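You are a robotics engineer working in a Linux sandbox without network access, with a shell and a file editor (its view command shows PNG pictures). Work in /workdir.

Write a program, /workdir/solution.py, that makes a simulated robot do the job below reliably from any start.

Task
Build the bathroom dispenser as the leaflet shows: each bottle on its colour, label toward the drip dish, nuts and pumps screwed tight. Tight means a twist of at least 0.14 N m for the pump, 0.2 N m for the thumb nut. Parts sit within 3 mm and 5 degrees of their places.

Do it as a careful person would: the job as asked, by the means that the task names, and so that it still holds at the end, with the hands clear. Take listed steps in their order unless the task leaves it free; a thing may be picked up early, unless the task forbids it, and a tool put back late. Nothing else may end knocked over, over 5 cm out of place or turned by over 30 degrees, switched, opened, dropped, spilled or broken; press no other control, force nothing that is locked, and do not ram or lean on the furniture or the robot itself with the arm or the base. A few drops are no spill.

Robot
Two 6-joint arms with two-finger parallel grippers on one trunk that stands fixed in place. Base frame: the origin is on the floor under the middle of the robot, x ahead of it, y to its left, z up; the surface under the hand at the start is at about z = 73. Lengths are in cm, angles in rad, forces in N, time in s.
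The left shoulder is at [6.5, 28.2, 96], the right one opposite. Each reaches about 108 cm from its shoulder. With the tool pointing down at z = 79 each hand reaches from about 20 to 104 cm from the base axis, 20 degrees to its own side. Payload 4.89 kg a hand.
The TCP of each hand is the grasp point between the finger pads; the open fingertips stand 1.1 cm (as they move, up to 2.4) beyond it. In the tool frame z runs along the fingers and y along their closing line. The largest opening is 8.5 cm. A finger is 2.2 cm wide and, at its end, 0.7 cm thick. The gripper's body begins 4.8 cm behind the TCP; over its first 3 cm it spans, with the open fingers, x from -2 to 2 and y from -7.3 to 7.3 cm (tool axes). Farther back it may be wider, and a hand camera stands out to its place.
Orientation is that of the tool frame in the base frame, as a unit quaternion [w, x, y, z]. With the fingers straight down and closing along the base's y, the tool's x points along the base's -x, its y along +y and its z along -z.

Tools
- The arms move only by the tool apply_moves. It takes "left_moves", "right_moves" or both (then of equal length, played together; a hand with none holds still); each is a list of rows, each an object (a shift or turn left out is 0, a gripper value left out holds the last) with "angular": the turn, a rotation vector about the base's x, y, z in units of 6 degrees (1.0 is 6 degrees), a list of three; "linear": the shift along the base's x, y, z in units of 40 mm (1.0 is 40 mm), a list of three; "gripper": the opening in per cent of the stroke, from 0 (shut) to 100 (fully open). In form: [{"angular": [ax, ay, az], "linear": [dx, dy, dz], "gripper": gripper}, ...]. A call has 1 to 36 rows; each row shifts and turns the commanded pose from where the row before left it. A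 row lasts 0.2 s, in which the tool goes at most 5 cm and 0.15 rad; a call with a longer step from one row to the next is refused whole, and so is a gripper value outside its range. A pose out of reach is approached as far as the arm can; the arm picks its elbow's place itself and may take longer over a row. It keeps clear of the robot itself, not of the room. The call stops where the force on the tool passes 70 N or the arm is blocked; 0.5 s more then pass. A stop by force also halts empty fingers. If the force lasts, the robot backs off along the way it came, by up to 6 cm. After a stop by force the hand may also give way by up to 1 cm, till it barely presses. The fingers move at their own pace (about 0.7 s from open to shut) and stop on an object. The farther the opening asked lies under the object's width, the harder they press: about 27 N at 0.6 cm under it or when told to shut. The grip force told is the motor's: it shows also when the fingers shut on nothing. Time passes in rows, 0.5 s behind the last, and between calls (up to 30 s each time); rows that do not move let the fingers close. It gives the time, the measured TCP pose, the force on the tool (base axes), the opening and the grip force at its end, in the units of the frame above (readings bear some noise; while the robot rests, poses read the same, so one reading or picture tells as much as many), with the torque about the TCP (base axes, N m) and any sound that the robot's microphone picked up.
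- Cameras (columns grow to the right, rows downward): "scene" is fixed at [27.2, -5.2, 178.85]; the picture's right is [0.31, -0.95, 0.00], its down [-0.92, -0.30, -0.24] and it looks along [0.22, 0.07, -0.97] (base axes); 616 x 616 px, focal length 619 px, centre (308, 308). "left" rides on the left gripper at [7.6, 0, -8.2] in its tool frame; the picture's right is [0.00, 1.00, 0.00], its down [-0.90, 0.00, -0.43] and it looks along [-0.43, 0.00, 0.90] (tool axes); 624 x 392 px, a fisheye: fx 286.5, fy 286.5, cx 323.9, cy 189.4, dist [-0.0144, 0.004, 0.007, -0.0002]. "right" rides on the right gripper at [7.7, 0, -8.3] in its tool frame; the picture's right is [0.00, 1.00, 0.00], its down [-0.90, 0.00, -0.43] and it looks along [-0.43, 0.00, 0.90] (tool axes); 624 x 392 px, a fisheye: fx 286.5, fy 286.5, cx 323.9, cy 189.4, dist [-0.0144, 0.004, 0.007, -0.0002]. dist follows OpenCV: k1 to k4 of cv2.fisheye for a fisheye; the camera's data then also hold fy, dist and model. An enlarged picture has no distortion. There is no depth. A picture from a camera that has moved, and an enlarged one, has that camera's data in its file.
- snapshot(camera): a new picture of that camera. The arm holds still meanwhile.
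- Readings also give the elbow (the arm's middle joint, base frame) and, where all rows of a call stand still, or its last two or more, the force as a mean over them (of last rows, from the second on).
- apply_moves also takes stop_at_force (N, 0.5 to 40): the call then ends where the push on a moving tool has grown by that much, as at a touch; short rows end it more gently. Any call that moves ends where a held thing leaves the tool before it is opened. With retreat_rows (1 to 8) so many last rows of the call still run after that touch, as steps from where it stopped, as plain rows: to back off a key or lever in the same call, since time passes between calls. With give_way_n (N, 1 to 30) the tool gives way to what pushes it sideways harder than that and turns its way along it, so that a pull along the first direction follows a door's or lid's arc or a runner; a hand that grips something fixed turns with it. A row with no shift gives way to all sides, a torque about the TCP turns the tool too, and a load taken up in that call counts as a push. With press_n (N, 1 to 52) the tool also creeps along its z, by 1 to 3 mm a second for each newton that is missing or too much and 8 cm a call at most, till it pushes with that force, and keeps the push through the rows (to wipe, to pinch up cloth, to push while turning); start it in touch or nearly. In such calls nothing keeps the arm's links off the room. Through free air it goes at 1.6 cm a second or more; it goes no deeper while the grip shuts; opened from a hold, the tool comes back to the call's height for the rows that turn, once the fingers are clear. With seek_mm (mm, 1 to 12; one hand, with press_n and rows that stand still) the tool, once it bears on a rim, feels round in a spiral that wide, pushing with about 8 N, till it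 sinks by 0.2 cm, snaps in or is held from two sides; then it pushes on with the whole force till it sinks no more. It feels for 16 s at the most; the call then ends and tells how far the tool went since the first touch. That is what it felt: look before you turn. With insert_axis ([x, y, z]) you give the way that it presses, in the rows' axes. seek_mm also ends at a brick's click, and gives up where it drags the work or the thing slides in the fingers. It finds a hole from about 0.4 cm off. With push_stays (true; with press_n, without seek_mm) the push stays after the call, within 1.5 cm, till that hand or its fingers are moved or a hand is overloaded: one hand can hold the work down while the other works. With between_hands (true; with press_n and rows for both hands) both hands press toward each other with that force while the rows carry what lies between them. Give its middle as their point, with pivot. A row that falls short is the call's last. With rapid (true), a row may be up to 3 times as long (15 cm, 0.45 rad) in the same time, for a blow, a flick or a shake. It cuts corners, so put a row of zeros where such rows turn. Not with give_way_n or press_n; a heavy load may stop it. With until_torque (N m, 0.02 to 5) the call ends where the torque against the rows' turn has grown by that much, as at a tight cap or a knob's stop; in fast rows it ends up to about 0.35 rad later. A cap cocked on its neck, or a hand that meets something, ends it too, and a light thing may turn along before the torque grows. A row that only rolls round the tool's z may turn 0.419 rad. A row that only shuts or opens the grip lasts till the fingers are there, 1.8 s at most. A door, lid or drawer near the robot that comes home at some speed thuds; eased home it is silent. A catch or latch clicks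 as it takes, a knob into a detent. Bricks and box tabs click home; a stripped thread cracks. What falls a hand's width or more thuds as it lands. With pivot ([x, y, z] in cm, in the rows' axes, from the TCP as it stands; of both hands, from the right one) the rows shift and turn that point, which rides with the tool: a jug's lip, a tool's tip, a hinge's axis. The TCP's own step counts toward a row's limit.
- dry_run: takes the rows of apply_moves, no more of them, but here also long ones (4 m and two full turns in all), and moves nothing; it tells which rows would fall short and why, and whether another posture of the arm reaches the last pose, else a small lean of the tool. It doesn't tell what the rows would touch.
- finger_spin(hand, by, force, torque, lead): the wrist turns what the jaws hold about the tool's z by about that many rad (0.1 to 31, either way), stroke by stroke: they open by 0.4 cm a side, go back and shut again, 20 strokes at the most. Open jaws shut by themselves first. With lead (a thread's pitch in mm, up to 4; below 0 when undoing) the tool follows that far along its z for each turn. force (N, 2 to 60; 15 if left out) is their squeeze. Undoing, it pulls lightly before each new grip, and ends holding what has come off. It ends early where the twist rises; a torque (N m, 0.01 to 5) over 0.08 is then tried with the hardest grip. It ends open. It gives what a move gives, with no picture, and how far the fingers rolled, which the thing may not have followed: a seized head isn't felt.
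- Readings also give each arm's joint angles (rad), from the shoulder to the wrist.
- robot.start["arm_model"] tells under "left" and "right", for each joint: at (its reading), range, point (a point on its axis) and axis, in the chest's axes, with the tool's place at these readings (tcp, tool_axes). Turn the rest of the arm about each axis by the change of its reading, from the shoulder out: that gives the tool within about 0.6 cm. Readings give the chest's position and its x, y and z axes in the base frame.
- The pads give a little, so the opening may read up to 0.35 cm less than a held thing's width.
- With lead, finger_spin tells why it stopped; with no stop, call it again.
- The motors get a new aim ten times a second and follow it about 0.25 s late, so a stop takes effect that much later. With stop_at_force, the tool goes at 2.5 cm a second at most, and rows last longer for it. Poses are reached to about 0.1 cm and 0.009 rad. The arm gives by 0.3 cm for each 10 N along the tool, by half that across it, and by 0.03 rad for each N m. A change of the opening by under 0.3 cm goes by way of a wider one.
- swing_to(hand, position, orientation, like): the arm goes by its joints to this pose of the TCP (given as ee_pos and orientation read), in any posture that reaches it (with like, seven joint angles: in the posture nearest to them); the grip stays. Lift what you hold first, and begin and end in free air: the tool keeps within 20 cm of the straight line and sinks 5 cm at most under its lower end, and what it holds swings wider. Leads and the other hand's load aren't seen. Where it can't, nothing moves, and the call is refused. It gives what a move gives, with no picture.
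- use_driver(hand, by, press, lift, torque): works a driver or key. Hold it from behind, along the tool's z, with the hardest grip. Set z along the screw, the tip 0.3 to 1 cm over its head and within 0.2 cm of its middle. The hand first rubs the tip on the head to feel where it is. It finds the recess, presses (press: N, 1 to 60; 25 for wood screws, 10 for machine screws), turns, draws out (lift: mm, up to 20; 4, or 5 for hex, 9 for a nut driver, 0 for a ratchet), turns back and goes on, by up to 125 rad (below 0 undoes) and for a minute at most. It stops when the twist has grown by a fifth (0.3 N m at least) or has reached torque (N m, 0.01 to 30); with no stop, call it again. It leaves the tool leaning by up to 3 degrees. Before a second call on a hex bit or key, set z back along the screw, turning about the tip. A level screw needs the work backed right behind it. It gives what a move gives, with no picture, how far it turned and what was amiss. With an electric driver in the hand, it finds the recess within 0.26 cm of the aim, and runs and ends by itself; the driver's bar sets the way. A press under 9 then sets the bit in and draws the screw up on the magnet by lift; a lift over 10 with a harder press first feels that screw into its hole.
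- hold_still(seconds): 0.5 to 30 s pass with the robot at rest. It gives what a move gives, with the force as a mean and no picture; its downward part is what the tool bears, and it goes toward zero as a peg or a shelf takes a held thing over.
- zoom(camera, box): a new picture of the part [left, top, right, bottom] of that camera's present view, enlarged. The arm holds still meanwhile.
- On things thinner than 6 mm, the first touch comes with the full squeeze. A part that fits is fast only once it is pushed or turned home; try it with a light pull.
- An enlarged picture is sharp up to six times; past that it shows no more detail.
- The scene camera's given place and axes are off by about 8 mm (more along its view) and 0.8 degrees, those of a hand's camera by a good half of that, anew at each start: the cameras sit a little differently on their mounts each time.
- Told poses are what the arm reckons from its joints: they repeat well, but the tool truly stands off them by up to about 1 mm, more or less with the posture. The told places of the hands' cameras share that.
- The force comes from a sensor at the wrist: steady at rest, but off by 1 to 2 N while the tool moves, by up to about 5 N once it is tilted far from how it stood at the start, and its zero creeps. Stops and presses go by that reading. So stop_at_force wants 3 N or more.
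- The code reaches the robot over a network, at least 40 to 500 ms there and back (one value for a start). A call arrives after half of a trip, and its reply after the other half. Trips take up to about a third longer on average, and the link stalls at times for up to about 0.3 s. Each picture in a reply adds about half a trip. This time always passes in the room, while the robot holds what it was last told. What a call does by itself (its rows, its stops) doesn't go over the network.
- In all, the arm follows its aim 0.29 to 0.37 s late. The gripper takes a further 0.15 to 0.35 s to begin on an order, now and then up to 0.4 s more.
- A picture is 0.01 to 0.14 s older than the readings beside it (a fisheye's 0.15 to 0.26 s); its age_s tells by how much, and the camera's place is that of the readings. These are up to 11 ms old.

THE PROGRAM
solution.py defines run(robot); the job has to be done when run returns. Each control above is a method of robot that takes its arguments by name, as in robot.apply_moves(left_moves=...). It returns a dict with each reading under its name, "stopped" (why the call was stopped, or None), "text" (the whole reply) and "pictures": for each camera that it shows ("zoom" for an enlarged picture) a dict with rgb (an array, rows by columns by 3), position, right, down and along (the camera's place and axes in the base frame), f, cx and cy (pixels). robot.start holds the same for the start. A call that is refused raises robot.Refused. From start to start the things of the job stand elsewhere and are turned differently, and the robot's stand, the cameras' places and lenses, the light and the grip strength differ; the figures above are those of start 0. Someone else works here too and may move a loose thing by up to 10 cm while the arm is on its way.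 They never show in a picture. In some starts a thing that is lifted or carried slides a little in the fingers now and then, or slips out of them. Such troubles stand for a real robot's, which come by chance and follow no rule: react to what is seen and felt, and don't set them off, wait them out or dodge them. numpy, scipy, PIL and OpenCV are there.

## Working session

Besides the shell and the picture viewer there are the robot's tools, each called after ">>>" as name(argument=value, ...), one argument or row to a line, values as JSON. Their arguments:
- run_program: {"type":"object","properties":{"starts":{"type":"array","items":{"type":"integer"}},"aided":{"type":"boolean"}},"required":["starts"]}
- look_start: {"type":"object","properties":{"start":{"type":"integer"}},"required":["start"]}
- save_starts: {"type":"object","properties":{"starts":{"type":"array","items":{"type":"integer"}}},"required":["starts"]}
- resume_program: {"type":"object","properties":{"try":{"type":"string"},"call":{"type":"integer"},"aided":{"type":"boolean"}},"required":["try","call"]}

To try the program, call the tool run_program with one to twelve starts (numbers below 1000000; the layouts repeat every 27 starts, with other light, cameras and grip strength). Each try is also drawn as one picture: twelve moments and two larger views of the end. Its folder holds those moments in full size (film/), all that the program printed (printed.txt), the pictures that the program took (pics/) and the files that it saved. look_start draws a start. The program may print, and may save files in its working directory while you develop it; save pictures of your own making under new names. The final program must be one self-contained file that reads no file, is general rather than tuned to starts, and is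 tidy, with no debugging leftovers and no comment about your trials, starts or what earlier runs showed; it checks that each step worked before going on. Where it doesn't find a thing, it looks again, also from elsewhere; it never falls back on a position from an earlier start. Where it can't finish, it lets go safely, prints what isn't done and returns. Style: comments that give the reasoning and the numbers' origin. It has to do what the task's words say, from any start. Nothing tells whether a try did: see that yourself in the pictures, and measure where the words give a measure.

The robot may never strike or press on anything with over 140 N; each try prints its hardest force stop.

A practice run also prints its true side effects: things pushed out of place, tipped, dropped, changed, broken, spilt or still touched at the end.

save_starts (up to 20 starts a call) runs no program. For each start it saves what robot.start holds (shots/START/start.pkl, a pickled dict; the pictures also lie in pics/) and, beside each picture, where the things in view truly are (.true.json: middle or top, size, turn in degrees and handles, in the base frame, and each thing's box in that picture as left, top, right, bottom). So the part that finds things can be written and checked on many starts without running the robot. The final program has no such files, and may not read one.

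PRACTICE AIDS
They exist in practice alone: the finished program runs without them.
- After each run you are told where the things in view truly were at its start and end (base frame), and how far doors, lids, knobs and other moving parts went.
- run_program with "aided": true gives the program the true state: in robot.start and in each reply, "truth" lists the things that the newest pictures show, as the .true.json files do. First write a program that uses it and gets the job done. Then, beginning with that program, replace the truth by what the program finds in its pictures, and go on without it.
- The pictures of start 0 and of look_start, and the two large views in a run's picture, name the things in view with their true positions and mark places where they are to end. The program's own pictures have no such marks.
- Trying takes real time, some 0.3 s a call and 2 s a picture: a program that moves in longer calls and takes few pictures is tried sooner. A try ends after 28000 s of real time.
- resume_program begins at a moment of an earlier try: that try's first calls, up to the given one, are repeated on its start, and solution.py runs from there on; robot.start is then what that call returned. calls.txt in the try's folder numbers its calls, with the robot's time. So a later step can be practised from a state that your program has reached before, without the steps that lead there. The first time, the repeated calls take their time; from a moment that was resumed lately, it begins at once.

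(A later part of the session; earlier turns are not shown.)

```bash
cd /workdir && cat src/i_screw.py src/z_run.py; cat dev/wrap.py dev/ed.py
```

```text
# ----------------------------------------------------------------------------
# Screwing
# ----------------------------------------------------------------------------
# Both threads are right-handed. A nut (M8) runs 6 turns from where it rests on its post,
# a pump 1.5 turns from where it rests on its neck, at whatever angle it was put there.
NUT_LEAD, NUT_TURN = 0.125, 6 * 360
PUMP_LEAD, PUMP_TURN = 0.3, 536
EASE = 3.0  # turned by this much against a hard stop, the pads give and do not slip
FINE = 1.5  # at a thread's end the torque rises by 0.1 N m for each degree
# The task's 0.2 and 0.14 N m, plus the thread's own friction and the sensor's noise (0.035 each).
NUT_TORQUE, PUMP_TORQUE = 0.27, 0.21


def twist(arm, degrees, lead=0.0, step=15.0, **options):
    """Turn the load clockwise; return how far it went."""
    before = arm.roll_at(arm.tool)
    arm.roll(degrees, lead, step, **options)
    return arm.roll_at(arm.tool) - before


def held_down(arm):
    """Try the load with a light pull. If it comes up, it stays 0.7 cm higher."""
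    start = arm.tool
    if arm.straight(raised(start, 0.7), CRAWL, stop_at_force=5) is None:
        return False
    arm.straight(start, CRAWL)
    return True


def start_nut(arm):
    """Turn a nut into its thread under a light push; tell whether it has caught."""
    arm.roll(min(20 - arm.roll_at(arm.tool), 0))
    arm.roll(120, NUT_LEAD, 15, press_n=4)
    return held_down(arm)


def tighten(arm, zero, torque, step, most):
    """Turn on in small steps, since the wrist reads a torque well only at rest; return the highest."""
    peak, end = 0.0, min(arm.roll_at(arm.tool) + most, arm.ROLL_LIMIT - step)
    for _ in range(int(most / FINE)):
        if peak >= torque or arm.roll_at(arm.tool) > end:
            break
        arm.roll(step if peak < 0.6 * torque else FINE)
        peak = max(peak, arm.read("torque")[2] - zero)
    return peak


def grip_from_above(scene, arm, part, width, spins, rating):
    """Grip a part that stands on its thread, at the spin whose wrist roll is rated lowest.
    Return the torque that the wrist reads with nothing in the fingers."""
    # The fingertips stay 0.3 cm over the part's lower rim.
    grasp = pose((0.3 + fingertip(width)) * EZ, DOWN)
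    above = backed(upright(*part.T[:3, 3]) @ grasp, HOVER)
    # Rolling is three times as fast in rows that do nothing else, so it comes after the way there.
    arm.travel(above @ upright(0, 0, 0, np.clip(arm.roll_at(arm.tool), -160, 160) - arm.roll_at(above)), width + 1.4)
    if part.shape is PUMP:  # from here the spout shows best, and the fingers have to miss it
        part.T = turn_spout(part.T, [arm.shoot(part.middle + 5 * EZ, 7)], scene.things(part))
    options = np.array([upright(*part.T[:3, 3], yaw_of(part.T) + spin) @ grasp for spin in spins])
    ok, rolls, _ = arm.posture(options)
    if not ok.any():
        raise Trouble(f"the {part.kind.name} is out of reach from above")
    best = np.where(ok, rating(rolls), np.inf).argmin()
    arm.roll(rolls[best] - arm.roll_at(arm.tool))
    if arm.straight(options[best], CREEP, stop_at_force=TOUCH):
        arm.straight(backed(options[best], HOVER), 1.5)
        raise Trouble(f"the fingers do not get round the {part.kind.name}")
    zero = arm.read("torque")[2]
    arm.grip(0)
    part.in_hand, part.width, arm.load = inverse(arm.tool) @ part.T, width, part
    if not holds(arm, width):
        release(scene, arm)
        raise Trouble(f"the fingers missed the {part.kind.name}")
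    return zero


def screw_nut(scene, arm, nut):
    """Run a nut that has caught its thread down onto the bar, and prove it tight."""
    end = scene.base[2, 3] + BAR_Z + BAR_THICKNESS
    grip_from_above(scene, arm, nut, NUT_WIDTH, ROUND, lambda rolls: np.abs(rolls - 60))
    arm.load = nut.in_hand = None
    for _ in range(3):
        reply = arm.call("finger_spin", hand=arm.name, by=np.radians(NUT_TURN) * 0.6, force=15,
                         torque=NUT_TORQUE, lead=10 * NUT_LEAD)
        if reply["stopped"]:
            break
    nut.T = raised(nut.T, end - nut.T[2, 3])
    arm.straight(backed(arm.tool, HOVER), 1.5)
    zero = grip_from_above(scene, arm, nut, NUT_WIDTH, ROUND, lambda rolls: np.abs(rolls - 60))
    torque = tighten(arm, zero, NUT_TORQUE, FINE, 30)
    release(scene, arm)
    print(f"The nut holds {torque:.2f} N m.")
    # A weak grip slips on the knurl a little short of the aim.
    if torque < NUT_TORQUE - 0.04:
        raise Trouble("the nut is not tight")


def aim_spout(arm, roll):
    """Take a pump off its thread and seat it anew with the wrist at this roll, if it comes off.

    The thread takes hold as soon as the pump is seated. It lets go to a light pull at its
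    very start, which is a hard stop and so is sought in small steps.
    """
    seat = arm.tool
    for _ in range(5):
        arm.roll(-EASE)
        if not held_down(arm):
            arm.roll(roll - arm.roll_at(arm.tool))
            seat = pose(seat[:3, 3], arm.tool[:3, :3])
            if lower(arm, seat, ()) > 0.3:  # it rides on the neck's rim; let free, it slides on by itself
                arm.grip(PUMP_WIDTH + 1.4)
                arm.straight(seat, CREEP, stop_at_force=TOUCH)
                arm.grip(0)
            return


def screw_pump(scene, arm, pump):
    """Seat a pump so that its spout will end over the dish, and screw it tight."""
    if not arm.reaches(pose(pump.T[:3, 3] + (HOVER + 6) * EZ, DOWN)):
        arm = arm.other
        arm.other.park()
    # The spout has to pass between the fingers, which leave it 30 degrees to either side.
    spins = [side + off for side in (0, 180) for off in range(-15, 16, 5)]

    def aimed(rolls):
        """From the roll at which the pump is gripped, the roll that aims its spout."""
        return wrap(rolls + yaw_of(pump.T) - yaw_of(scene.base) - PUMP_TURN + 180)

    def rating(rolls):
        """The lower that roll, the more travel is left for screwing."""
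        return np.where((np.abs(aimed(rolls)) < arm.ROLL_LIMIT) & (rolls > 5 * EASE - arm.ROLL_LIMIT), aimed(rolls), 999)

    zero = grip_from_above(scene, arm, pump, PUMP_WIDTH, spins, rating)
    aim_spout(arm, np.clip(aimed(arm.roll_at(arm.tool)), -arm.ROLL_LIMIT, arm.ROLL_LIMIT))
    torque = turned = 0.0
    while torque < PUMP_TORQUE and turned < 2.5 * PUMP_TURN:
        if arm.roll_at(arm.tool) > arm.ROLL_LIMIT - 15:
            release(scene, arm, 1.4)
            zero = grip_from_above(scene, arm, pump, PUMP_WIDTH, spins, lambda rolls: rolls)
        # The torque begins to rise some 25 degrees before the thread's end.
        free = PUMP_TURN - 25 - turned
        wanted = min(arm.ROLL_LIMIT - 2 - arm.roll_at(arm.tool), free if free > -60 else 90)
        if wanted > 3:
            went = twist(arm, wanted, PUMP_LEAD, 12, until_torque=0.08)
            turned += went
            if went > wanted - 2:
                continue
        before = arm.roll_at(arm.tool)
        torque = tighten(arm, zero, PUMP_TORQUE, EASE, 45)
        turned += arm.roll_at(arm.tool) - before
    release(scene, arm, 1.4)
    print(f"The pump holds {torque:.2f} N m after {turned:.0f} degrees.")
    if torque < PUMP_TORQUE:
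        raise Trouble("the pump does not get tight")


# ----------------------------------------------------------------------------
# The job, in the leaflet's order
# ----------------------------------------------------------------------------
def put_dish(scene):
    install(scene, "dish", seats_at(scene, DISH_X, 0, PLATE, (0, 180)), [0.7])


def put_bottles(scene):
    for pocket in (2, 1, 0):
        install(scene, "bottle", seats_at(scene, ROW_X, POCKET_Y[pocket], PLATE), [1.3], pocket)


def put_sleeves(scene):
    for y in POST_Y:
        install(scene, "sleeve", seats_at(scene, ROW_X, y, PLATE, ROUND), [POST_TOP - PLATE])


def put_bar(scene):
    install(scene, "bar", seats_at(scene, ROW_X, 0, BAR_Z, (0, 180)), [POST_TOP - BAR_Z, PLATE + NECK_TOP - BAR_Z])


def put_nuts(scene):
    for y in POST_Y:
        # A nut has to be turned at once to stay on its post, so the hand must stand upright.
        seats = seats_at(scene, ROW_X, y, BAR_Z + BAR_THICKNESS + NUT_LEAD * NUT_TURN / 360, ROUND, slant=8)
        install(scene, "nut", seats, [0.35], caught=start_nut, fasten=screw_nut)


def put_pumps(scene):
    # From the left on: the pumps lie to the right, so the slanted hand comes in over bare necks.
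    for y in POCKET_Y:
        seats = seats_at(scene, ROW_X, y, PLATE + NECK_TOP - NECK_OVERLAP, ROUND)
        install(scene, "pump", seats, [NECK_OVERLAP + TUBE_LENGTH, NECK_OVERLAP], fasten=screw_pump)


def clear_hands(scene):
    for arm in scene.arms:
        try:
            if arm.load is not None and arm.load.placed:
                release(scene, arm)
            elif arm.load is not None:
                persist(lay_down, scene, arm)
            arm.park()
        except (Trouble, Failure) as trouble:
            print(f"The {arm.name} hand is not clear, since {trouble}.")


def run(robot):
    scene = Scene(robot)
    steps = [("finding the parts", functools.partial(persist, Scene.survey)), ("the drip dish", put_dish),
             ("the bottles", put_bottles), ("the sleeves", put_sleeves), ("the lock bar", put_bar),
             ("the thumb nuts", put_nuts), ("the pumps", put_pumps)]
    try:
        while steps:
            steps[0][1](scene)
            steps.pop(0)
        print("The dispenser is built.")
    except Exception as failure:  # whatever it is, the hands are still to be cleared
        print(f"Not done, since {failure}: {', '.join(name for name, _ in steps)}.")
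    finally:
        clear_hands(scene)
# ---- dev wrapper: records replies, logs to a file, can replay a recorded try up to a call ----
import pickle as _pk, time as _t, os as _os, builtins as _b, traceback as _tb
REPLAY = globals().get('REPLAY')   # (folder, number of calls) or None
_log = None
def print(*a):
    _b.print(*a, file=_log, flush=True) if _log else _b.print(*a)
class _End(BaseException): pass
class _Rec:
    def __init__(s, robot):
        s.r = robot; s.Refused = robot.Refused; s.n = 0; s.old = []; s.t0 = _t.time(); s.truth = {}; s.clock = 0
        s.out = open('rec.pkl', 'wb'); s.start = robot.start
        if REPLAY:
            with open(REPLAY[0] + '/rec.pkl', 'rb') as f:
                s.start = _pk.load(f)
                try:
                    while len(s.old) < REPLAY[1]: s.old.append(_pk.load(f))
                except EOFError: pass
        _pk.dump(s.start, s.out); s.note(s.start)
    def note(s, r):
        if r.get('truth'): s.last_truth = r['truth']
        for t in r.get('truth', []): s.truth[(t['name'], tuple(np.round(np.array(t['centre']) / 2)))] = t
    def __getattr__(s, name):
        def call(**k):
            if s.n < len(s.old):
                nm, k0, r = s.old[s.n]
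                if nm != name: print('REPLAY DIVERGES at', s.n + 1, nm, name); raise _End()
                keep = r
                r = {**r, 'pictures': {c: {**p, 'rgb': cv2.imdecode(p['rgb'], 1)} for c, p in r.get('pictures', {}).items()}}
            else:
                r = getattr(s.r, name)(**k)
                keep = {**r, 'pictures': {c: {**p, 'rgb': cv2.imencode('.png', p['rgb'])[1]} for c, p in r.get('pictures', {}).items()}}
            s.n += 1; _pk.dump((name, k, keep), s.out); s.out.flush(); s.note(r); s.clock = r.get('clock', s.clock)
            if name != 'zoom':
                h = k.get('hand') or ('left' if 'left_moves' in k else 'right')
                o = {a: b for a, b in k.items() if not a.endswith('moves') and a != 'hand'}
                print(f"   [{s.n}] {s.clock:.0f}s/{_t.time()-s.t0:.0f}r {name[:6]} {h[0]} n{len(k.get(h+'_moves',[]))} {o or ''} p{r[h+'_ee_pos']} F{r[h+'_contact_force']} Tz{r[h+'_torque'][2]} op{r[h+'_opening']}/{r[h+'_grip_force']} {r['stopped'] or ''}",
                      *[l for l in r['text'].split('\n') if l and not l.startswith(('left', 'right', 'chest', 'clock', 'truth'))])
            else: print(f"   [{s.n}] zoom {k['camera'][0]}")
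            return r
        return call
_fit = fit
_names = {id(v): k for k, v in list(globals().items()) if isinstance(v, Shape)}
VERBOSE = globals().get('VERBOSE', 1)
def fit(shape, T, views, *a, **k):
    F, share = _fit(shape, T, views, *a, **k)
    if VERBOSE and shape not in (PUMP_BODY,) and (share > .3 or VERBOSE > 1 or len(views) < 3):
        print(f"      fit {_names.get(id(shape))} v{len(views)} s{share:.2f} {F[:3,3].round(2)} yaw {yaw_of(F):.1f} tilt {tilt_of(F):.1f} d {(F-T)[:3,3].round(2)} {gap(F,T)[1]:.1f}")
    return F, share
def _dump(sc, name):
    _pk.dump(dict(first=getattr(sc, 'first_run', None) or _os.getcwd(), first_places=[(k.name, T) for k, T in sc.first_places], start=REC.start0, base=sc.base, table=sc.table, pocket_colours=sc.pocket_colours, bare=sc.bare,
        fixtures=[(s.T, s.half, s.is_round) for s in sc.fixtures], unseen=[(s.T, s.half, s.is_round) for s in sc.unseen],
        parts=[(p.kind.name, {k: v for k, v in vars(p).items() if k not in ('kind', 'shape', 'views')}) for p in sc.parts],
        arms=[(a.offset, a.mount, a.grey) for a in sc.arms]), open(name, 'wb'))
def _load(sc, name):
    d = _pk.load(open(name, 'rb')); now = sc.readings; REC.start0 = d['start']
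    for k in ('base', 'table', 'pocket_colours', 'bare'): setattr(sc, k, d[k])
    sc.fixtures, sc.unseen = [[Solid(*s) for s in d[k]] for k in ('fixtures', 'unseen')]
    for n, v in d['parts']: p = Part(KINDS[n], None, []); p.sure = p.labelled = bool(v.get('known')); p.sure |= n != 'pump'; vars(p).update(v); sc.parts.append(p)
    for a, v in zip(sc.arms, d['arms']): a.offset, a.mount, a.grey = v
    sc.first_run = run = d.get('first') or _os.path.dirname(name)
    n = min(int(f[5:-4]) for f in _os.listdir(run) if f.startswith('state'))
    sc.first_places = [(KINDS[k], T) for k, T in d.get('first_places') or [(k, v['T']) for k, v in _pk.load(open(f'{run}/state{n}.pkl', 'rb'))['parts'] if KINDS[k].grasps]]
    with open(run + '/rec.pkl', 'rb') as f:
        _pk.load(f)
        for _ in range(n):
            nm, k, r = _pk.load(f)
            if 'left_ee_pos' in r: sc.readings = r
            if nm == 'zoom':
                arm = sc.arms[k['camera'] == 'right']; p = r['pictures']['zoom']
                v = View({**p, 'rgb': cv2.imdecode(p['rgb'], 1)}, arm); v.tool = arm.tool
                v.hand = [s.at(arm.tool) for s in gripper_solids(arm.opening)[:-2]] + arm.other.solids(); sc.first_views.append(v)
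    sc.first_views = sc.first_views[-(18 if int(_os.path.basename(run)[:3]) < 27 else 20):]; sc.readings = now
RESUME = globals().get('RESUME')   # a state file
_install, _survey, _init = install, Scene.survey, Scene.__init__
def install(scene, name, seats, *a, **k):
    if RESUME and any(p.placed and p.kind.name == name and np.linalg.norm((p.T - seats[0].T)[:2, 3]) < 1 for p in scene.parts): return
    _install(scene, name, seats, *a, **k)
    _state(scene, name)
def _state(scene, name): _dump(scene, f'state{REC.n + REC.n0}.pkl'); print('STATE', name, REC.n + REC.n0)
def _new_survey(sc):
    if RESUME: _load(sc, RESUME)
    else:
        _survey(sc); _dump(sc, f'state{REC.n}.pkl'); print('STATE survey', REC.n, {k.name: sc.missing(k) for k in KINDS.values() if sc.missing(k)})
Scene.survey = _new_survey
def _new_init(sc, robot):
    REC.start0 = {k: v for k, v in robot.start.items() if k != 'truth'}; REC.n0 = 0; now = robot.start
    if RESUME: robot.start = _pk.load(open(RESUME, 'rb'))['start']; REC.n0 = int(RESUME.split('state')[-1][:-4])
    _init(sc, robot); robot.start = now
    if 'left_ee_pos' in now: sc.readings = now
    elif RESUME: sc.readings = robot.hold_still(seconds=0.5)
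    globals()['SC'] = sc
Scene.__init__ = _new_init
_run = run
_persist = persist
def persist(step, *a, **k):
    try: return _persist(step, *a, **k)
    except (Failure, Trouble): raise
    except Exception: print('CRASH', _tb.format_exc()); raise
def _locked(f):
    def g(*a, **k):
        import fcntl, ctypes, gc
        with open(f'/tmp/lock{_os.getpid() % 2}', 'w') as l:
            fcntl.flock(l, fcntl.LOCK_EX); r = f(*a, **k); gc.collect(); ctypes.CDLL('libc.so.6').malloc_trim(0); return r
    return g
Scene.update = _locked(Scene.update); Scene.seek_moved = _locked(Scene.seek_moved)
def run(robot):
    global _log
    np.set_printoptions(precision=2, suppress=True, linewidth=200)
    _log = open('log.txt', 'w'); r = _Rec(robot); globals()['REC'] = r
    try: _run(r)
    except _End: pass
    except Exception: print(_tb.format_exc()); _b.print(_tb.format_exc()[-600:])
    _pk.dump(list(r.truth.values()), open('truth.pkl', 'wb'))
    import resource; _b.print(f'real {_t.time()-r.t0:.0f} cpu {_t.process_time():.0f} mem {resource.getrusage(0).ru_maxrss>>10}', *[l.strip()[:90] for l in open('log.txt') if l.startswith(('Not', 'The dispenser'))][-1:])
def sub(f,a,b):
    f='/workdir/'+(f if '/' in f else 'src/'+f+'.py'); t=open(f).read(); assert t.count(a)==1,(f,t.count(a),a); open(f,'w').write(t.replace(a,b))
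def block(f,a,z,b):
    """replace from the text a up to (not including) the text z (None: the end)"""
    f='/workdir/'+(f if '/' in f else 'src/'+f+'.py'); t=open(f).read(); assert t.count(a)==1,(f,t.count(a),a); i=t.index(a); j=len(t) if z is None else t.index(z,i+1)
    open(f,'w').write(t[:i]+b+t[j:])
```

```bash
cd /workdir && cat src/e_find.py
```

```text
# ----------------------------------------------------------------------------
# Finding things
# ----------------------------------------------------------------------------
class Overhead:
    """Several views laid over each other on level planes: what truly lies at a plane's
    height falls together there, and all else smears out."""

    CELL = 0.2

    def __init__(self, views, low, high):
        self.views, self.low = views, np.array(low[:2], float)
        self.size = np.ceil((np.array(high[:2]) - self.low) / self.CELL).astype(int)
        self.fields = [self.level_edges(view) for view in views]
        self.layers = {}

    @staticmethod
    def level_edges(view):
        """Each edge as twice the heading that it would have if it were level."""
        angle, strength = view.gradient()
        v, u = np.indices(angle.shape, np.float32)
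        c, s = np.cos(angle), np.sin(angle)
        normal = np.dstack([c, s, -(c * (u - view.centre[0]) + s * (v - view.centre[1])) / view.f])
        nx, ny = np.moveaxis(normal @ view.T[:2, :3].T, 2, 0)
        field = np.dstack([ny * ny - nx * nx, -2 * nx * ny]) * (strength / (nx * nx + ny * ny + 1e-9))[..., None]
        return cv2.GaussianBlur(field.astype(np.float32), (0, 0), 1.5)

    def merge(self, images, z):
        """The mean of one image for each view on the plane at height z."""
        total, count = 0, 0.5  # the half counts against what one view alone claims
        for view, image in zip(self.views, images):
            H = view.homography(np.r_[self.low, z], self.CELL)
            warped = cv2.warpPerspective(np.dstack([image, view.free]), H, tuple(self.size),
                                         flags=cv2.INTER_LINEAR | cv2.WARP_INVERSE_MAP)
            total, count = total + warped[..., :-1], count + warped[..., -1:]
        return total / count

    def layer(self, z):
        if z not in self.layers:
            self.layers[z] = self.merge(self.fields, z)
        return self.layers[z]

    def peaks(self, score, apart, count):
        """The highest local maxima of a map, as (row, column)."""
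        width = 2 * int(apart / self.CELL) + 1
        found = np.argwhere((score >= cv2.dilate(score, np.ones((width, width)))) & (score > 0.01))
        return found[np.argsort(-score[tuple(found.T)])[:count]]

    def place(self, peak):
        return self.low + self.CELL * peak[::-1]

    def candidates(self, shape, rest, yaws, others, count):
        """The likeliest poses of a shape that rests like `rest`, turned to a yaw within a range."""
        P, tangent = carry(rest, shape.edges[:, :3]), shape.edges[:, 3:6] @ rest[:3, :3].T
        P = P + shape.edges[:, 6:] * unit(np.cross(tangent, EZ))
        keep = np.hypot(tangent[:, 0], tangent[:, 1]) > 0.4
        for solid in shape.at(rest):
            keep &= ~solid.hides(rest[:3, 3] + 1000 * EZ, P, 0.05) | (solid.distance(P + 0.3 * EZ) > 0.1)
        chosen = np.random.default_rng(0).permutation(np.flatnonzero(keep))[:90]
        P, twice = P[chosen], 2 * np.arctan2(tangent[chosen, 1], tangent[chosen, 0])
        radius = np.linalg.norm(P[:, :2], axis=1).max()
        pad = int(radius / self.CELL) + 2
        heights = np.round(P[:, 2] / 0.4) * 0.4
        layers = {z: cv2.split(cv2.copyMakeBorder(self.layer(z), *[pad] * 4, cv2.BORDER_CONSTANT))
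                  for z in set(heights)}
        (w, h), best, best_yaw = self.size, np.zeros(self.size[::-1], np.float32), 0
        # In one step of yaw the farthest edge moves by 0.4 cm.
        for yaw in np.linspace(*yaws, int(np.radians(yaws[1] - yaws[0]) * radius / 0.4) + 1):
            cells = np.rint(P[:, :2] @ turn(EZ, yaw)[:2, :2].T / self.CELL).astype(int) + pad
            score = np.zeros((h, w), np.float32)
            for (i, j), z, a in zip(cells, heights, twice + 2 * np.radians(yaw)):
                for channel, weight in zip(layers[z], (np.cos(a), np.sin(a))):
                    cv2.scaleAdd(channel[j:j + h, i:i + w], weight / len(P), score, score)
            best_yaw, best = np.where(score > best, yaw, best_yaw), np.maximum(score, best)
        poses = [upright(*self.place(peak), 0, best_yaw[tuple(peak)]) @ rest
                 for peak in self.peaks(best, 1.0, count + 25)]
        return [T for T in poses if not overlaps(shape, T, others)][:count]

    def bare_places(self, table, things):
        """Places 2 cm apart, and whether the table shows there with no edge, gap or strange thing."""
        places = np.c_[self.low + grid(*[np.arange(0, n * self.CELL, 2.0) for n in self.size])]
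        places = np.c_[places, np.full(len(places), table)]
        plain, count = np.zeros(len(places)), np.zeros(len(places))
        for view in self.views:
            seen = view.sees(places + 0.2 * EZ, things, border=8)
            if seen.any():
                tone = view.read(view.tone, view.project(places[seen])[0]) - view.arm.grey
                plain[seen] += (np.ptp(tone, axis=1) < 0.25) & (tone[:, 1] > -0.55)
                count += seen
        # Where a known part stands there is table too, once the part is gone.
        covered = clearance(places[:, None], things) < 1.5
        return places, covered | (plain > 0.7 * count)


class FallSearch(Overhead):
    """A part that has fallen may lie anyhow on anything. Poses are drawn by lot, let down till
    they touch, and rated by their colour and by the edges that no known part explains; the best
    climb to their peaks."""

    CELL, LAYERS = 0.3, 64

    def __init__(self, kind, views, low, high, parts, solids, table):
        super().__init__(views, low, high)
        self.shape = kind.shape
        self.origin, self.random = np.r_[self.low, table], np.random.default_rng(0)
        for view, field in zip(views, self.fields):
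            for part in parts:
                uv, depth = view.project(outline(part.shape, part.T, view)[0])
                for point, radius in zip(np.rint(uv).astype(int).tolist(), 0.25 * view.f / depth):
                    cv2.circle(field, point, int(radius), (0, 0), -1)
        layers = [self.merge(self.fields, table + k * self.CELL) for k in range(self.LAYERS)]
        self.volumes = {blur: np.stack([cv2.GaussianBlur(layer, (0, 0), blur / self.CELL) for layer in layers])
                        for blur in (0.5, 0.2)}
        masks = [np.float32(view.fresh * kind.looks_like(colours(view.tone - view.arm.grey))) for view in views]
        self.colour = np.stack([self.merge(masks, table + k * self.CELL)[..., 0] for k in range(self.LAYERS)])
        self.relief = np.full(self.size[::-1], table, np.float32)
        points = np.vstack([solid.skin(self.CELL) for solid in solids])
        np.maximum.at(self.relief, self.cells(points)[1:], points[:, 2])
        self.relief = cv2.erode(self.relief, np.ones((3, 3)))  # a part may lean right against a wall
        # Most poses are drawn where the views agree on an edge.
        odds = (np.linalg.norm(self.volumes[0.2], axis=3) * self.colour).max(0) ** 3
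        self.odds = cv2.GaussianBlur(odds, (0, 0), 1 / self.CELL)

    def cells(self, points):
        index = np.clip((points - self.origin) / self.CELL + 0.5, 0, np.r_[self.size, self.LAYERS] - 1).astype(int)
        return index[..., 2], index[..., 1], index[..., 0]

    def float_height(self, poses, skin):
        """How far each pose is above what lies under it."""
        points = carry_all(poses, skin)
        return (points[..., 2] - self.relief[self.cells(points)[1:]]).min(1)

    def rate(self, poses, edges, skin, blur):
        tangent = edges[:, 3:6] @ np.swapaxes(poses[:, :3, :3], 1, 2)
        x, y = tangent[..., 0], tangent[..., 1]
        points = carry_all(poses, edges[:, :3]) + edges[:, 6:] * unit(np.stack([y, -x, 0 * x], -1))
        values = self.volumes[blur][self.cells(points)]
        colour = self.colour[self.cells(carry_all(poses, skin))].mean(1)
        return (values[..., 0] * (x * x - y * y) + values[..., 1] * 2 * x * y).mean(1) * colour ** 3

    def draw(self, n):
        """Poses with any face up, most of them nearly level."""
        lean = self.random.normal(size=(n, 3)) * (1, 1, 0) * self.random.choice((0, 0.1, 0.5), (n, 1))
        R = (Rotation.from_rotvec(lean) * Rotation.from_rotvec(np.outer(self.random.uniform(0, 2 * np.pi, n), EZ))
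             * Rotation.create_group("O")[self.random.integers(24, size=n)]).as_matrix()
        odds = self.odds.ravel().astype(float) + 1e-9
        row, column = np.divmod(self.random.choice(len(odds), n, p=odds / odds.sum()), self.size[0])
        middles = self.origin + self.CELL * np.c_[column, row, 0 * row]
        return poses_from(middles - R @ self.shape.middle, R)

    def guesses(self, count):
        shape = self.shape
        edges, skin = self.random.permutation(shape.edges)[:70], self.random.permutation(shape.skin(1.5))[:50]
        best = []
        for _ in range(40):
            poses = self.draw(10000)
            poses[:, 2, 3] -= self.float_height(poses, skin)
            best.append(poses[np.argsort(-self.rate(poses, edges[:40], skin[:20], 0.5))[:8]])
        poses = np.concatenate(best)
        for scatter, blur in [(0.5, 0.5)] * 2 + [(0.3, 0.5)] * 2 + [(0.25, 0.2)] * 3 + [(0.12, 0.2)] * 3:
            tries = poses.repeat(30, 0)
            steps = self.random.normal(0, scatter, (len(tries), 6)) * (np.arange(len(tries)) % 30 > 0)[:, None]
            # A part turns about its long axis more freely than across it.
            R = tries[:, :3, :3] @ Rotation.from_rotvec(steps[:, :3] / shape.levers).as_matrix()
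            tries = poses_from(carry_all(tries, shape.middle[None])[:, 0] + steps[:, 3:] - R @ shape.middle, R)
            astray = np.maximum(np.abs(self.float_height(tries, skin)) - 0.6, 0)
            rating = self.rate(tries, edges, skin, blur) / (1 + astray)
            chosen = 30 * np.arange(len(poses)) + rating.reshape(-1, 30).argmax(1)
            poses, rating = tries[chosen], rating[chosen]
        found, middles = [], carry_all(poses, shape.middle[None])[:, 0]
        for i in np.argsort(-rating):
            if all(np.linalg.norm(middles[i] - middles[j]) > 0.5 + 0.12 * shape.radius for j in found):
                found.append(i)
        return list(poses[found[:count]])


def fit_fallen(shape, T, views, others):
    """Fit a part with all six freedoms, in each pose that its outline could be taken for."""
    if shape is PUMP:
        return fit_pump(T, views, others)
    turns = [np.eye(3)] if shape in (BAR, SLEEVE) else [np.eye(3), turn(EX, 180), turn(EY, 180)]
    if shape is NUT:  # it is about as tall as wide
        turns += [turn(EZ, spin) @ turn(EY, 90) for spin in range(0, 360, 45)]
    starts = [T @ shape.turned(R) for R in turns]
    if shape is BAR:  # its holes repeat
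        starts += [T @ pose(y * EY) for y in (POCKET_Y[0], POCKET_Y[2])]
    fits = [fit_near(shape, start, views, (3, 3, 3, 0.3, 0.3, 0.3),
                     [(0, 0, 0, 0.4, 0.4, 0.5), (8, 8, 0, 0.1, 0.1, 0.2)], others) for start in starts]
    return max(fits, key=lambda found: merit(shape, found[0], views, others))


def depths(shape, T, solids):
    """How far the points of a shape's surface are from other things; below 0 if inside them."""
    points = shape.skin(0.8)
    points = carry(T, points[points[:, 2] > -0.1])  # a pump's tube may well be inside its rack
    return clearance(points[:, None], solids, far=1.0)


def overlaps(shape, T, solids):
    """Whether a good share of the shape would lie in or right on other things."""
    return (depths(shape, T, solids) < 0.05).mean() > 0.45


def best_views(shape, T, views, others=(), count=6):
    """The views that show most of the shape, and largest."""
    points = carry(T, shape.edges[::max(1, len(shape.edges) // 24), :3])
    near = [s for s in others if s.distance(T[:3, 3]) < 25]
    worth = np.array([view.sees(points, near).mean() ** 2 * view.f / np.linalg.norm(view.eye - T[:3, 3])
                      for view in views])
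    return [views[i] for i in np.argsort(-worth)[:count] if worth[i] > 0.15 * worth.max()]


def colours(tones):
    """From tones less the table's: log of red and of blue over green, and log brightness."""
    r, g, b = np.moveaxis(tones, -1, 0)
    return np.stack([r - g, b - g, (r + g + b) / 3], -1)


def colour_at(points, views, solids=()):
    """The median colour of surface points."""
    tones = []
    for view in views:
        seen = view.sees(points)
        for solid in solids:
            if seen.any():
                seen[seen] = ~solid.hides(view.eye, points[seen], -0.05)
        if seen.any():
            tones.append(view.read(view.tone, view.project(points[seen])[0]) - view.arm.grey)
    return np.median(colours(np.vstack(tones)), axis=0) if tones else np.full(3, np.nan)


def colour_of(shape, T, views, others=()):
    # A pump is known by its collar; its tube is pale.
    points = shape.solids[0].skin(0.5) if shape is PUMP else shape.skin(0.6)
    return colour_at(carry(T, points), views, [*shape.at(T), *others])


def label_evidence(T, views, others):
    """For the four sides of a bottle, from -x on round z: how much print each shows (nan if unseen)."""
    patch = grid([-2.32], span(1.7, 0.1), 5.5 + span(3.3, 0.1))
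    evidence = np.full(4, np.nan)
    for side in range(4):
        face = T @ upright(0, 0, 0, 90 * side)
        points, marks = carry(face, patch), []
        for view in views:
            sight = view.eye - points.mean(0)
            facing = -unit(sight) @ face[:3, 0]
            sharpness = facing * view.f / np.linalg.norm(sight)
            # The print needs some 4 px per cm across the slant.
            if facing > 0.25 and sharpness > 4 and view.sees(points[::23], others).mean() > 0.95:
                tone = view.read(view.tone, view.project(points)[0]).reshape(35, -1, 3).mean(2)
                fine = cv2.GaussianBlur(tone, (0, 0), 1.0) - cv2.GaussianBlur(tone, (0, 0), 4.0)
                marks.append((sharpness, np.abs(fine[5:-5, 8:-8]).mean()))
        if marks:
            evidence[side] = np.median([mark for _, mark in sorted(marks)[-3:]])
    return evidence


class PumpSearch:
    """Pumps come to rest in any attitude, so they are sought in space: first a black lump,
    then the direction in which a tube leaves it, then the spout."""

    TUBE = np.outer(np.linspace(-8.3, -1.0, 8), EZ)
    BODY = np.array([(0, 0, 0.5), (0, 0, 1.3), (0, 0, 3.5), (0, 0, 4.1)])

    def __init__(self, overhead, table):
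        self.overhead, self.table, self.maps = overhead, table, {}
        self.random = np.random.default_rng(0)
        darks = []
        for view in overhead.views:
            px = view.f / max(view.eye[2] - table, 15)  # pixels per cm, roughly
            tone = view.tone - view.arm.grey
            # The black plastic is under 0.45 of the table's brightness in every channel.
            dark = np.clip((-0.55 - tone.max(2)) / 0.25, 0, 1).astype(np.float32) * view.free
            angle, strength = view.gradient()
            lines = np.dstack([-np.cos(2 * angle), -np.sin(2 * angle)]) * strength[..., None]
            # A tube is a narrow streak, paler than the ground on both its sides.
            width = 2 * int(0.5 * px) + 1
            streak = cv2.morphologyEx(tone.min(2), cv2.MORPH_TOPHAT,
                                      cv2.getStructuringElement(cv2.MORPH_ELLIPSE, (width, width)))
            streak = cv2.dilate(np.clip(streak / 0.1 - 0.3, 0, 1) * (1 - dark), np.ones((5, 5)))
            self.maps[view] = np.dstack([
                cv2.GaussianBlur(dark, (0, 0), 0.25 * px),
                cv2.GaussianBlur(lines * streak[..., None], (0, 0), 0.25 * px),
                view.free]).astype(np.float32)
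            small, large = (cv2.GaussianBlur(dark, (0, 0), r * px) for r in (0.8, 2.5))
            darks.append(np.dstack([dark, np.maximum(small - large, 0) * view.free]))
        heights = table + np.arange(1.0, 16, 1.0)
        stack, self.seeds = np.array([overhead.merge(darks, z) for z in heights]), []
        # One measure is the better beside the gap between the tables, the other against the floor.
        for lumps in (np.array([self.short(layer) for layer in stack[..., 0]]), stack[..., 1]):
            for peak in overhead.peaks(lumps.max(0), 1.5, 30):
                seed = np.r_[overhead.place(peak), heights[lumps[:, peak[0], peak[1]].argmax()]]
                if all(np.linalg.norm(seed - other) > 1.2 for other in self.seeds):
                    self.seeds.append(seed)

    @staticmethod
    def short(dark):
        """What is dark for less than 8 cm each way."""
        n = int(8 / Overhead.CELL)
        rest = [cv2.morphologyEx(dark, cv2.MORPH_TOPHAT, np.ones(size)) for size in ((1, n), (n, 1))]
        return cv2.GaussianBlur(np.minimum(*rest), (0, 0), 0.8 / Overhead.CELL)

    def rate(self, poses, views):
        points = carry_all(poses, np.vstack([self.TUBE, self.BODY]))
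        n = len(self.TUBE)
        total, count = 0, 0.3
        for view in views:
            uv = view.project(points)[0]
            values = view.read(self.maps[view], uv, cv2.BORDER_CONSTANT)
            d = uv[:, n - 1] - uv[:, 0]
            twice = 2 * np.arctan2(d[:, 1], d[:, 0])[:, None]
            tube = values[:, :n, 1] * np.cos(twice) + values[:, :n, 2] * np.sin(twice)
            total = total + np.c_[np.minimum(2.5 * tube, 1), values[:, n:, 0]]
            count = count + values[..., 3]
        mean = total / count
        sunk = np.maximum(self.table - points[:, 0, 2], 0)
        return mean[:, :n].mean(1) * mean[:, n:].mean(1) ** 2 - sunk

    def poses(self, middles, axes, along):
        """Poses whose axis passes through each middle, which lies `along` above the collar's rim."""
        z = unit(axes)
        x = unit(np.cross(z, (0.53, 0.71, 0.46)))
        return poses_from(middles - along * z, np.stack([x, np.cross(z, x), z], 2))

    def guess(self, seed, views):
        """The best pose near a lump, by a random search that closes in, and its rating."""
        n = 3000
        poses = self.poses(seed + self.random.normal(0, 0.3, (n, 3)), self.random.normal(size=(n, 3)),
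                           self.random.uniform(0.5, 3.8, (n, 1)))
        for scatter in (0.5, 0.35, 0.2, 0.1):
            best = poses[np.argsort(-self.rate(poses, views))[:12]].repeat(40, 0)
            n = len(best)
            poses = self.poses(best[:, :3, 3] + self.random.normal(0, scatter, (n, 3)),
                               best[:, :3, 2] + self.random.normal(0, scatter / 6, (n, 3)), 0)
        rating = self.rate(poses, views)
        return poses[rating.argmax()], rating.max()

    def guesses(self, others):
        """Poses and ratings for all the lumps, the best first."""
        found = []
        for seed in self.seeds:
            views = [view for view in self.overhead.views if view.sees(seed[None] + 0.8 * EZ, others)[0]]
            views.sort(key=lambda view: np.linalg.norm(view.eye - seed))
            if len(views) > 1 and clearance(seed[None, None], others)[0] > 0.3:
                found.append(self.guess(seed, views[:7]))
        return sorted(found, key=lambda guess: -guess[1])


def turn_spout(T, views, others):
    """The pump turned about its axis to where the pictures show the spout's edges and its black."""
    def borne_out(S):
        score = sum((scan.match(np.zeros(scan.count), 0.12)[1] - 0.3).sum()
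                    for scan in scan_all(SPOUT, S, views, 0.3, others))
        points = carry(S, grid(np.linspace(1.4, 3.2, 10), [0], [4.05]))
        for view in views:
            # Before or behind the pump's own black, a point tells nothing.
            beyond = points + 8 * unit(points - view.eye)
            hidden = np.any([solid.hides(view.eye, beyond, 0.1) for solid in PUMP_TOP.at(S)], axis=0)
            # The spout's glossy middle may shine grey, so the darkest point across it counts.
            across = 0.27 * unit(np.cross(S[:3, 0], points - view.eye))
            tone = view.read(view.tone, view.project(np.array([points - across, points, points + across]))[0])
            black = np.clip((-0.35 - (tone - view.arm.grey).max(2).min(0)) / 0.3, 0, 1)
            score += 3 * (black - 0.7)[view.sees(points, others) & ~hidden].sum()
        return score

    for spins in (range(0, 360, 8), range(-6, 7)):
        T = max((T @ upright(0, 0, 0, spin) for spin in spins), key=borne_out)
    return T


def fit_pump(T, views, others):
    """First the place of collar and head, then the tube's direction, then the spout's."""
    for _ in range(2):
        for shape, search in ((PUMP_TOP, (0, 0, 0, 0.9, 0.9, 0.9)), (PUMP_BODY, (11, 11, 0, 0.1, 0.1, 0.1)),
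                              (PUMP_BODY, (1.5, 1.5, 0, 0.2, 0.2, 0.2))):
            T, share = fit(shape, T, views, (4, 4, 0, 0.4, 0.4, 0.5), search, others, T[:3, :3])
        if not 0.35 < share < 0.6:  # in between, a second round from the better start may help
            break
    T = turn_spout(T, views, others)
    return fit(PUMP, T, views, (2, 2, 8, 0.2, 0.2, 0.2), None, others, T[:3, :3])


def calibrate(base, views, arms):
    """Find both cameras' mounts and both arms' offsets from views of the base; return its pose.

    The base is fitted in each view alone, which tells which edges of that picture are its
    outline. One base pose and the arms' errors then have to explain all these edges.
    """
    # The base's shift and yaw; then for each arm the errors that the robot's description gives.
    prior = np.r_[5, 5, 2, 0.1, np.tile([0.02] * 3 + [1.0] * 3 + [0.07] * 3, 2)]

    def apply(x):
        for arm, errors in zip(arms, x[4:].reshape(2, 9)):
            arm.mount, arm.offset = nudged(np.eye(4), errors[:6]), errors[6:].copy()
        return nudged(base, np.r_[0, 0, x[3], x[:3]])

    def misfit(x):
        T = apply(x)
        return np.concatenate([((view.project(carry(T, marks))[0] - uv) * weights).sum(1)
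                               for view, marks, uv, weights in seen] + [x / prior])

    x = np.zeros(len(prior))
    for search in ((0, 0, 0, 1.6, 1.6, 1.6), (0, 0, 0, 0.6, 0.6, 0), (0, 0, 0, 0.4, 0.4, 0), None):
        T, seen = apply(x), []
        for view in views:
            F, share = fit(BASE, T, [view], np.ones(6), search)
            scan = Scan(BASE, F, view, 0.2)
            if share > 0.4 and scan.count > 400:
                offset, trust = scan.match(np.zeros(scan.count), 0.05)
                # Neighbouring samples share their errors, so each counts as 4 px off.
                seen.append((view, carry(inverse(F), scan.P), view.project(scan.P)[0] + offset[:, None] * scan.across,
                             np.sqrt(trust)[:, None] * scan.across / 4))
        x = least_squares(misfit, x, loss="soft_l1", x_scale=prior).x
    if any(sum(view.arm is arm for view, *_ in seen) < 4 for arm in arms):
        raise Trouble("the cameras did not see enough of the base")
    return apply(x)
```

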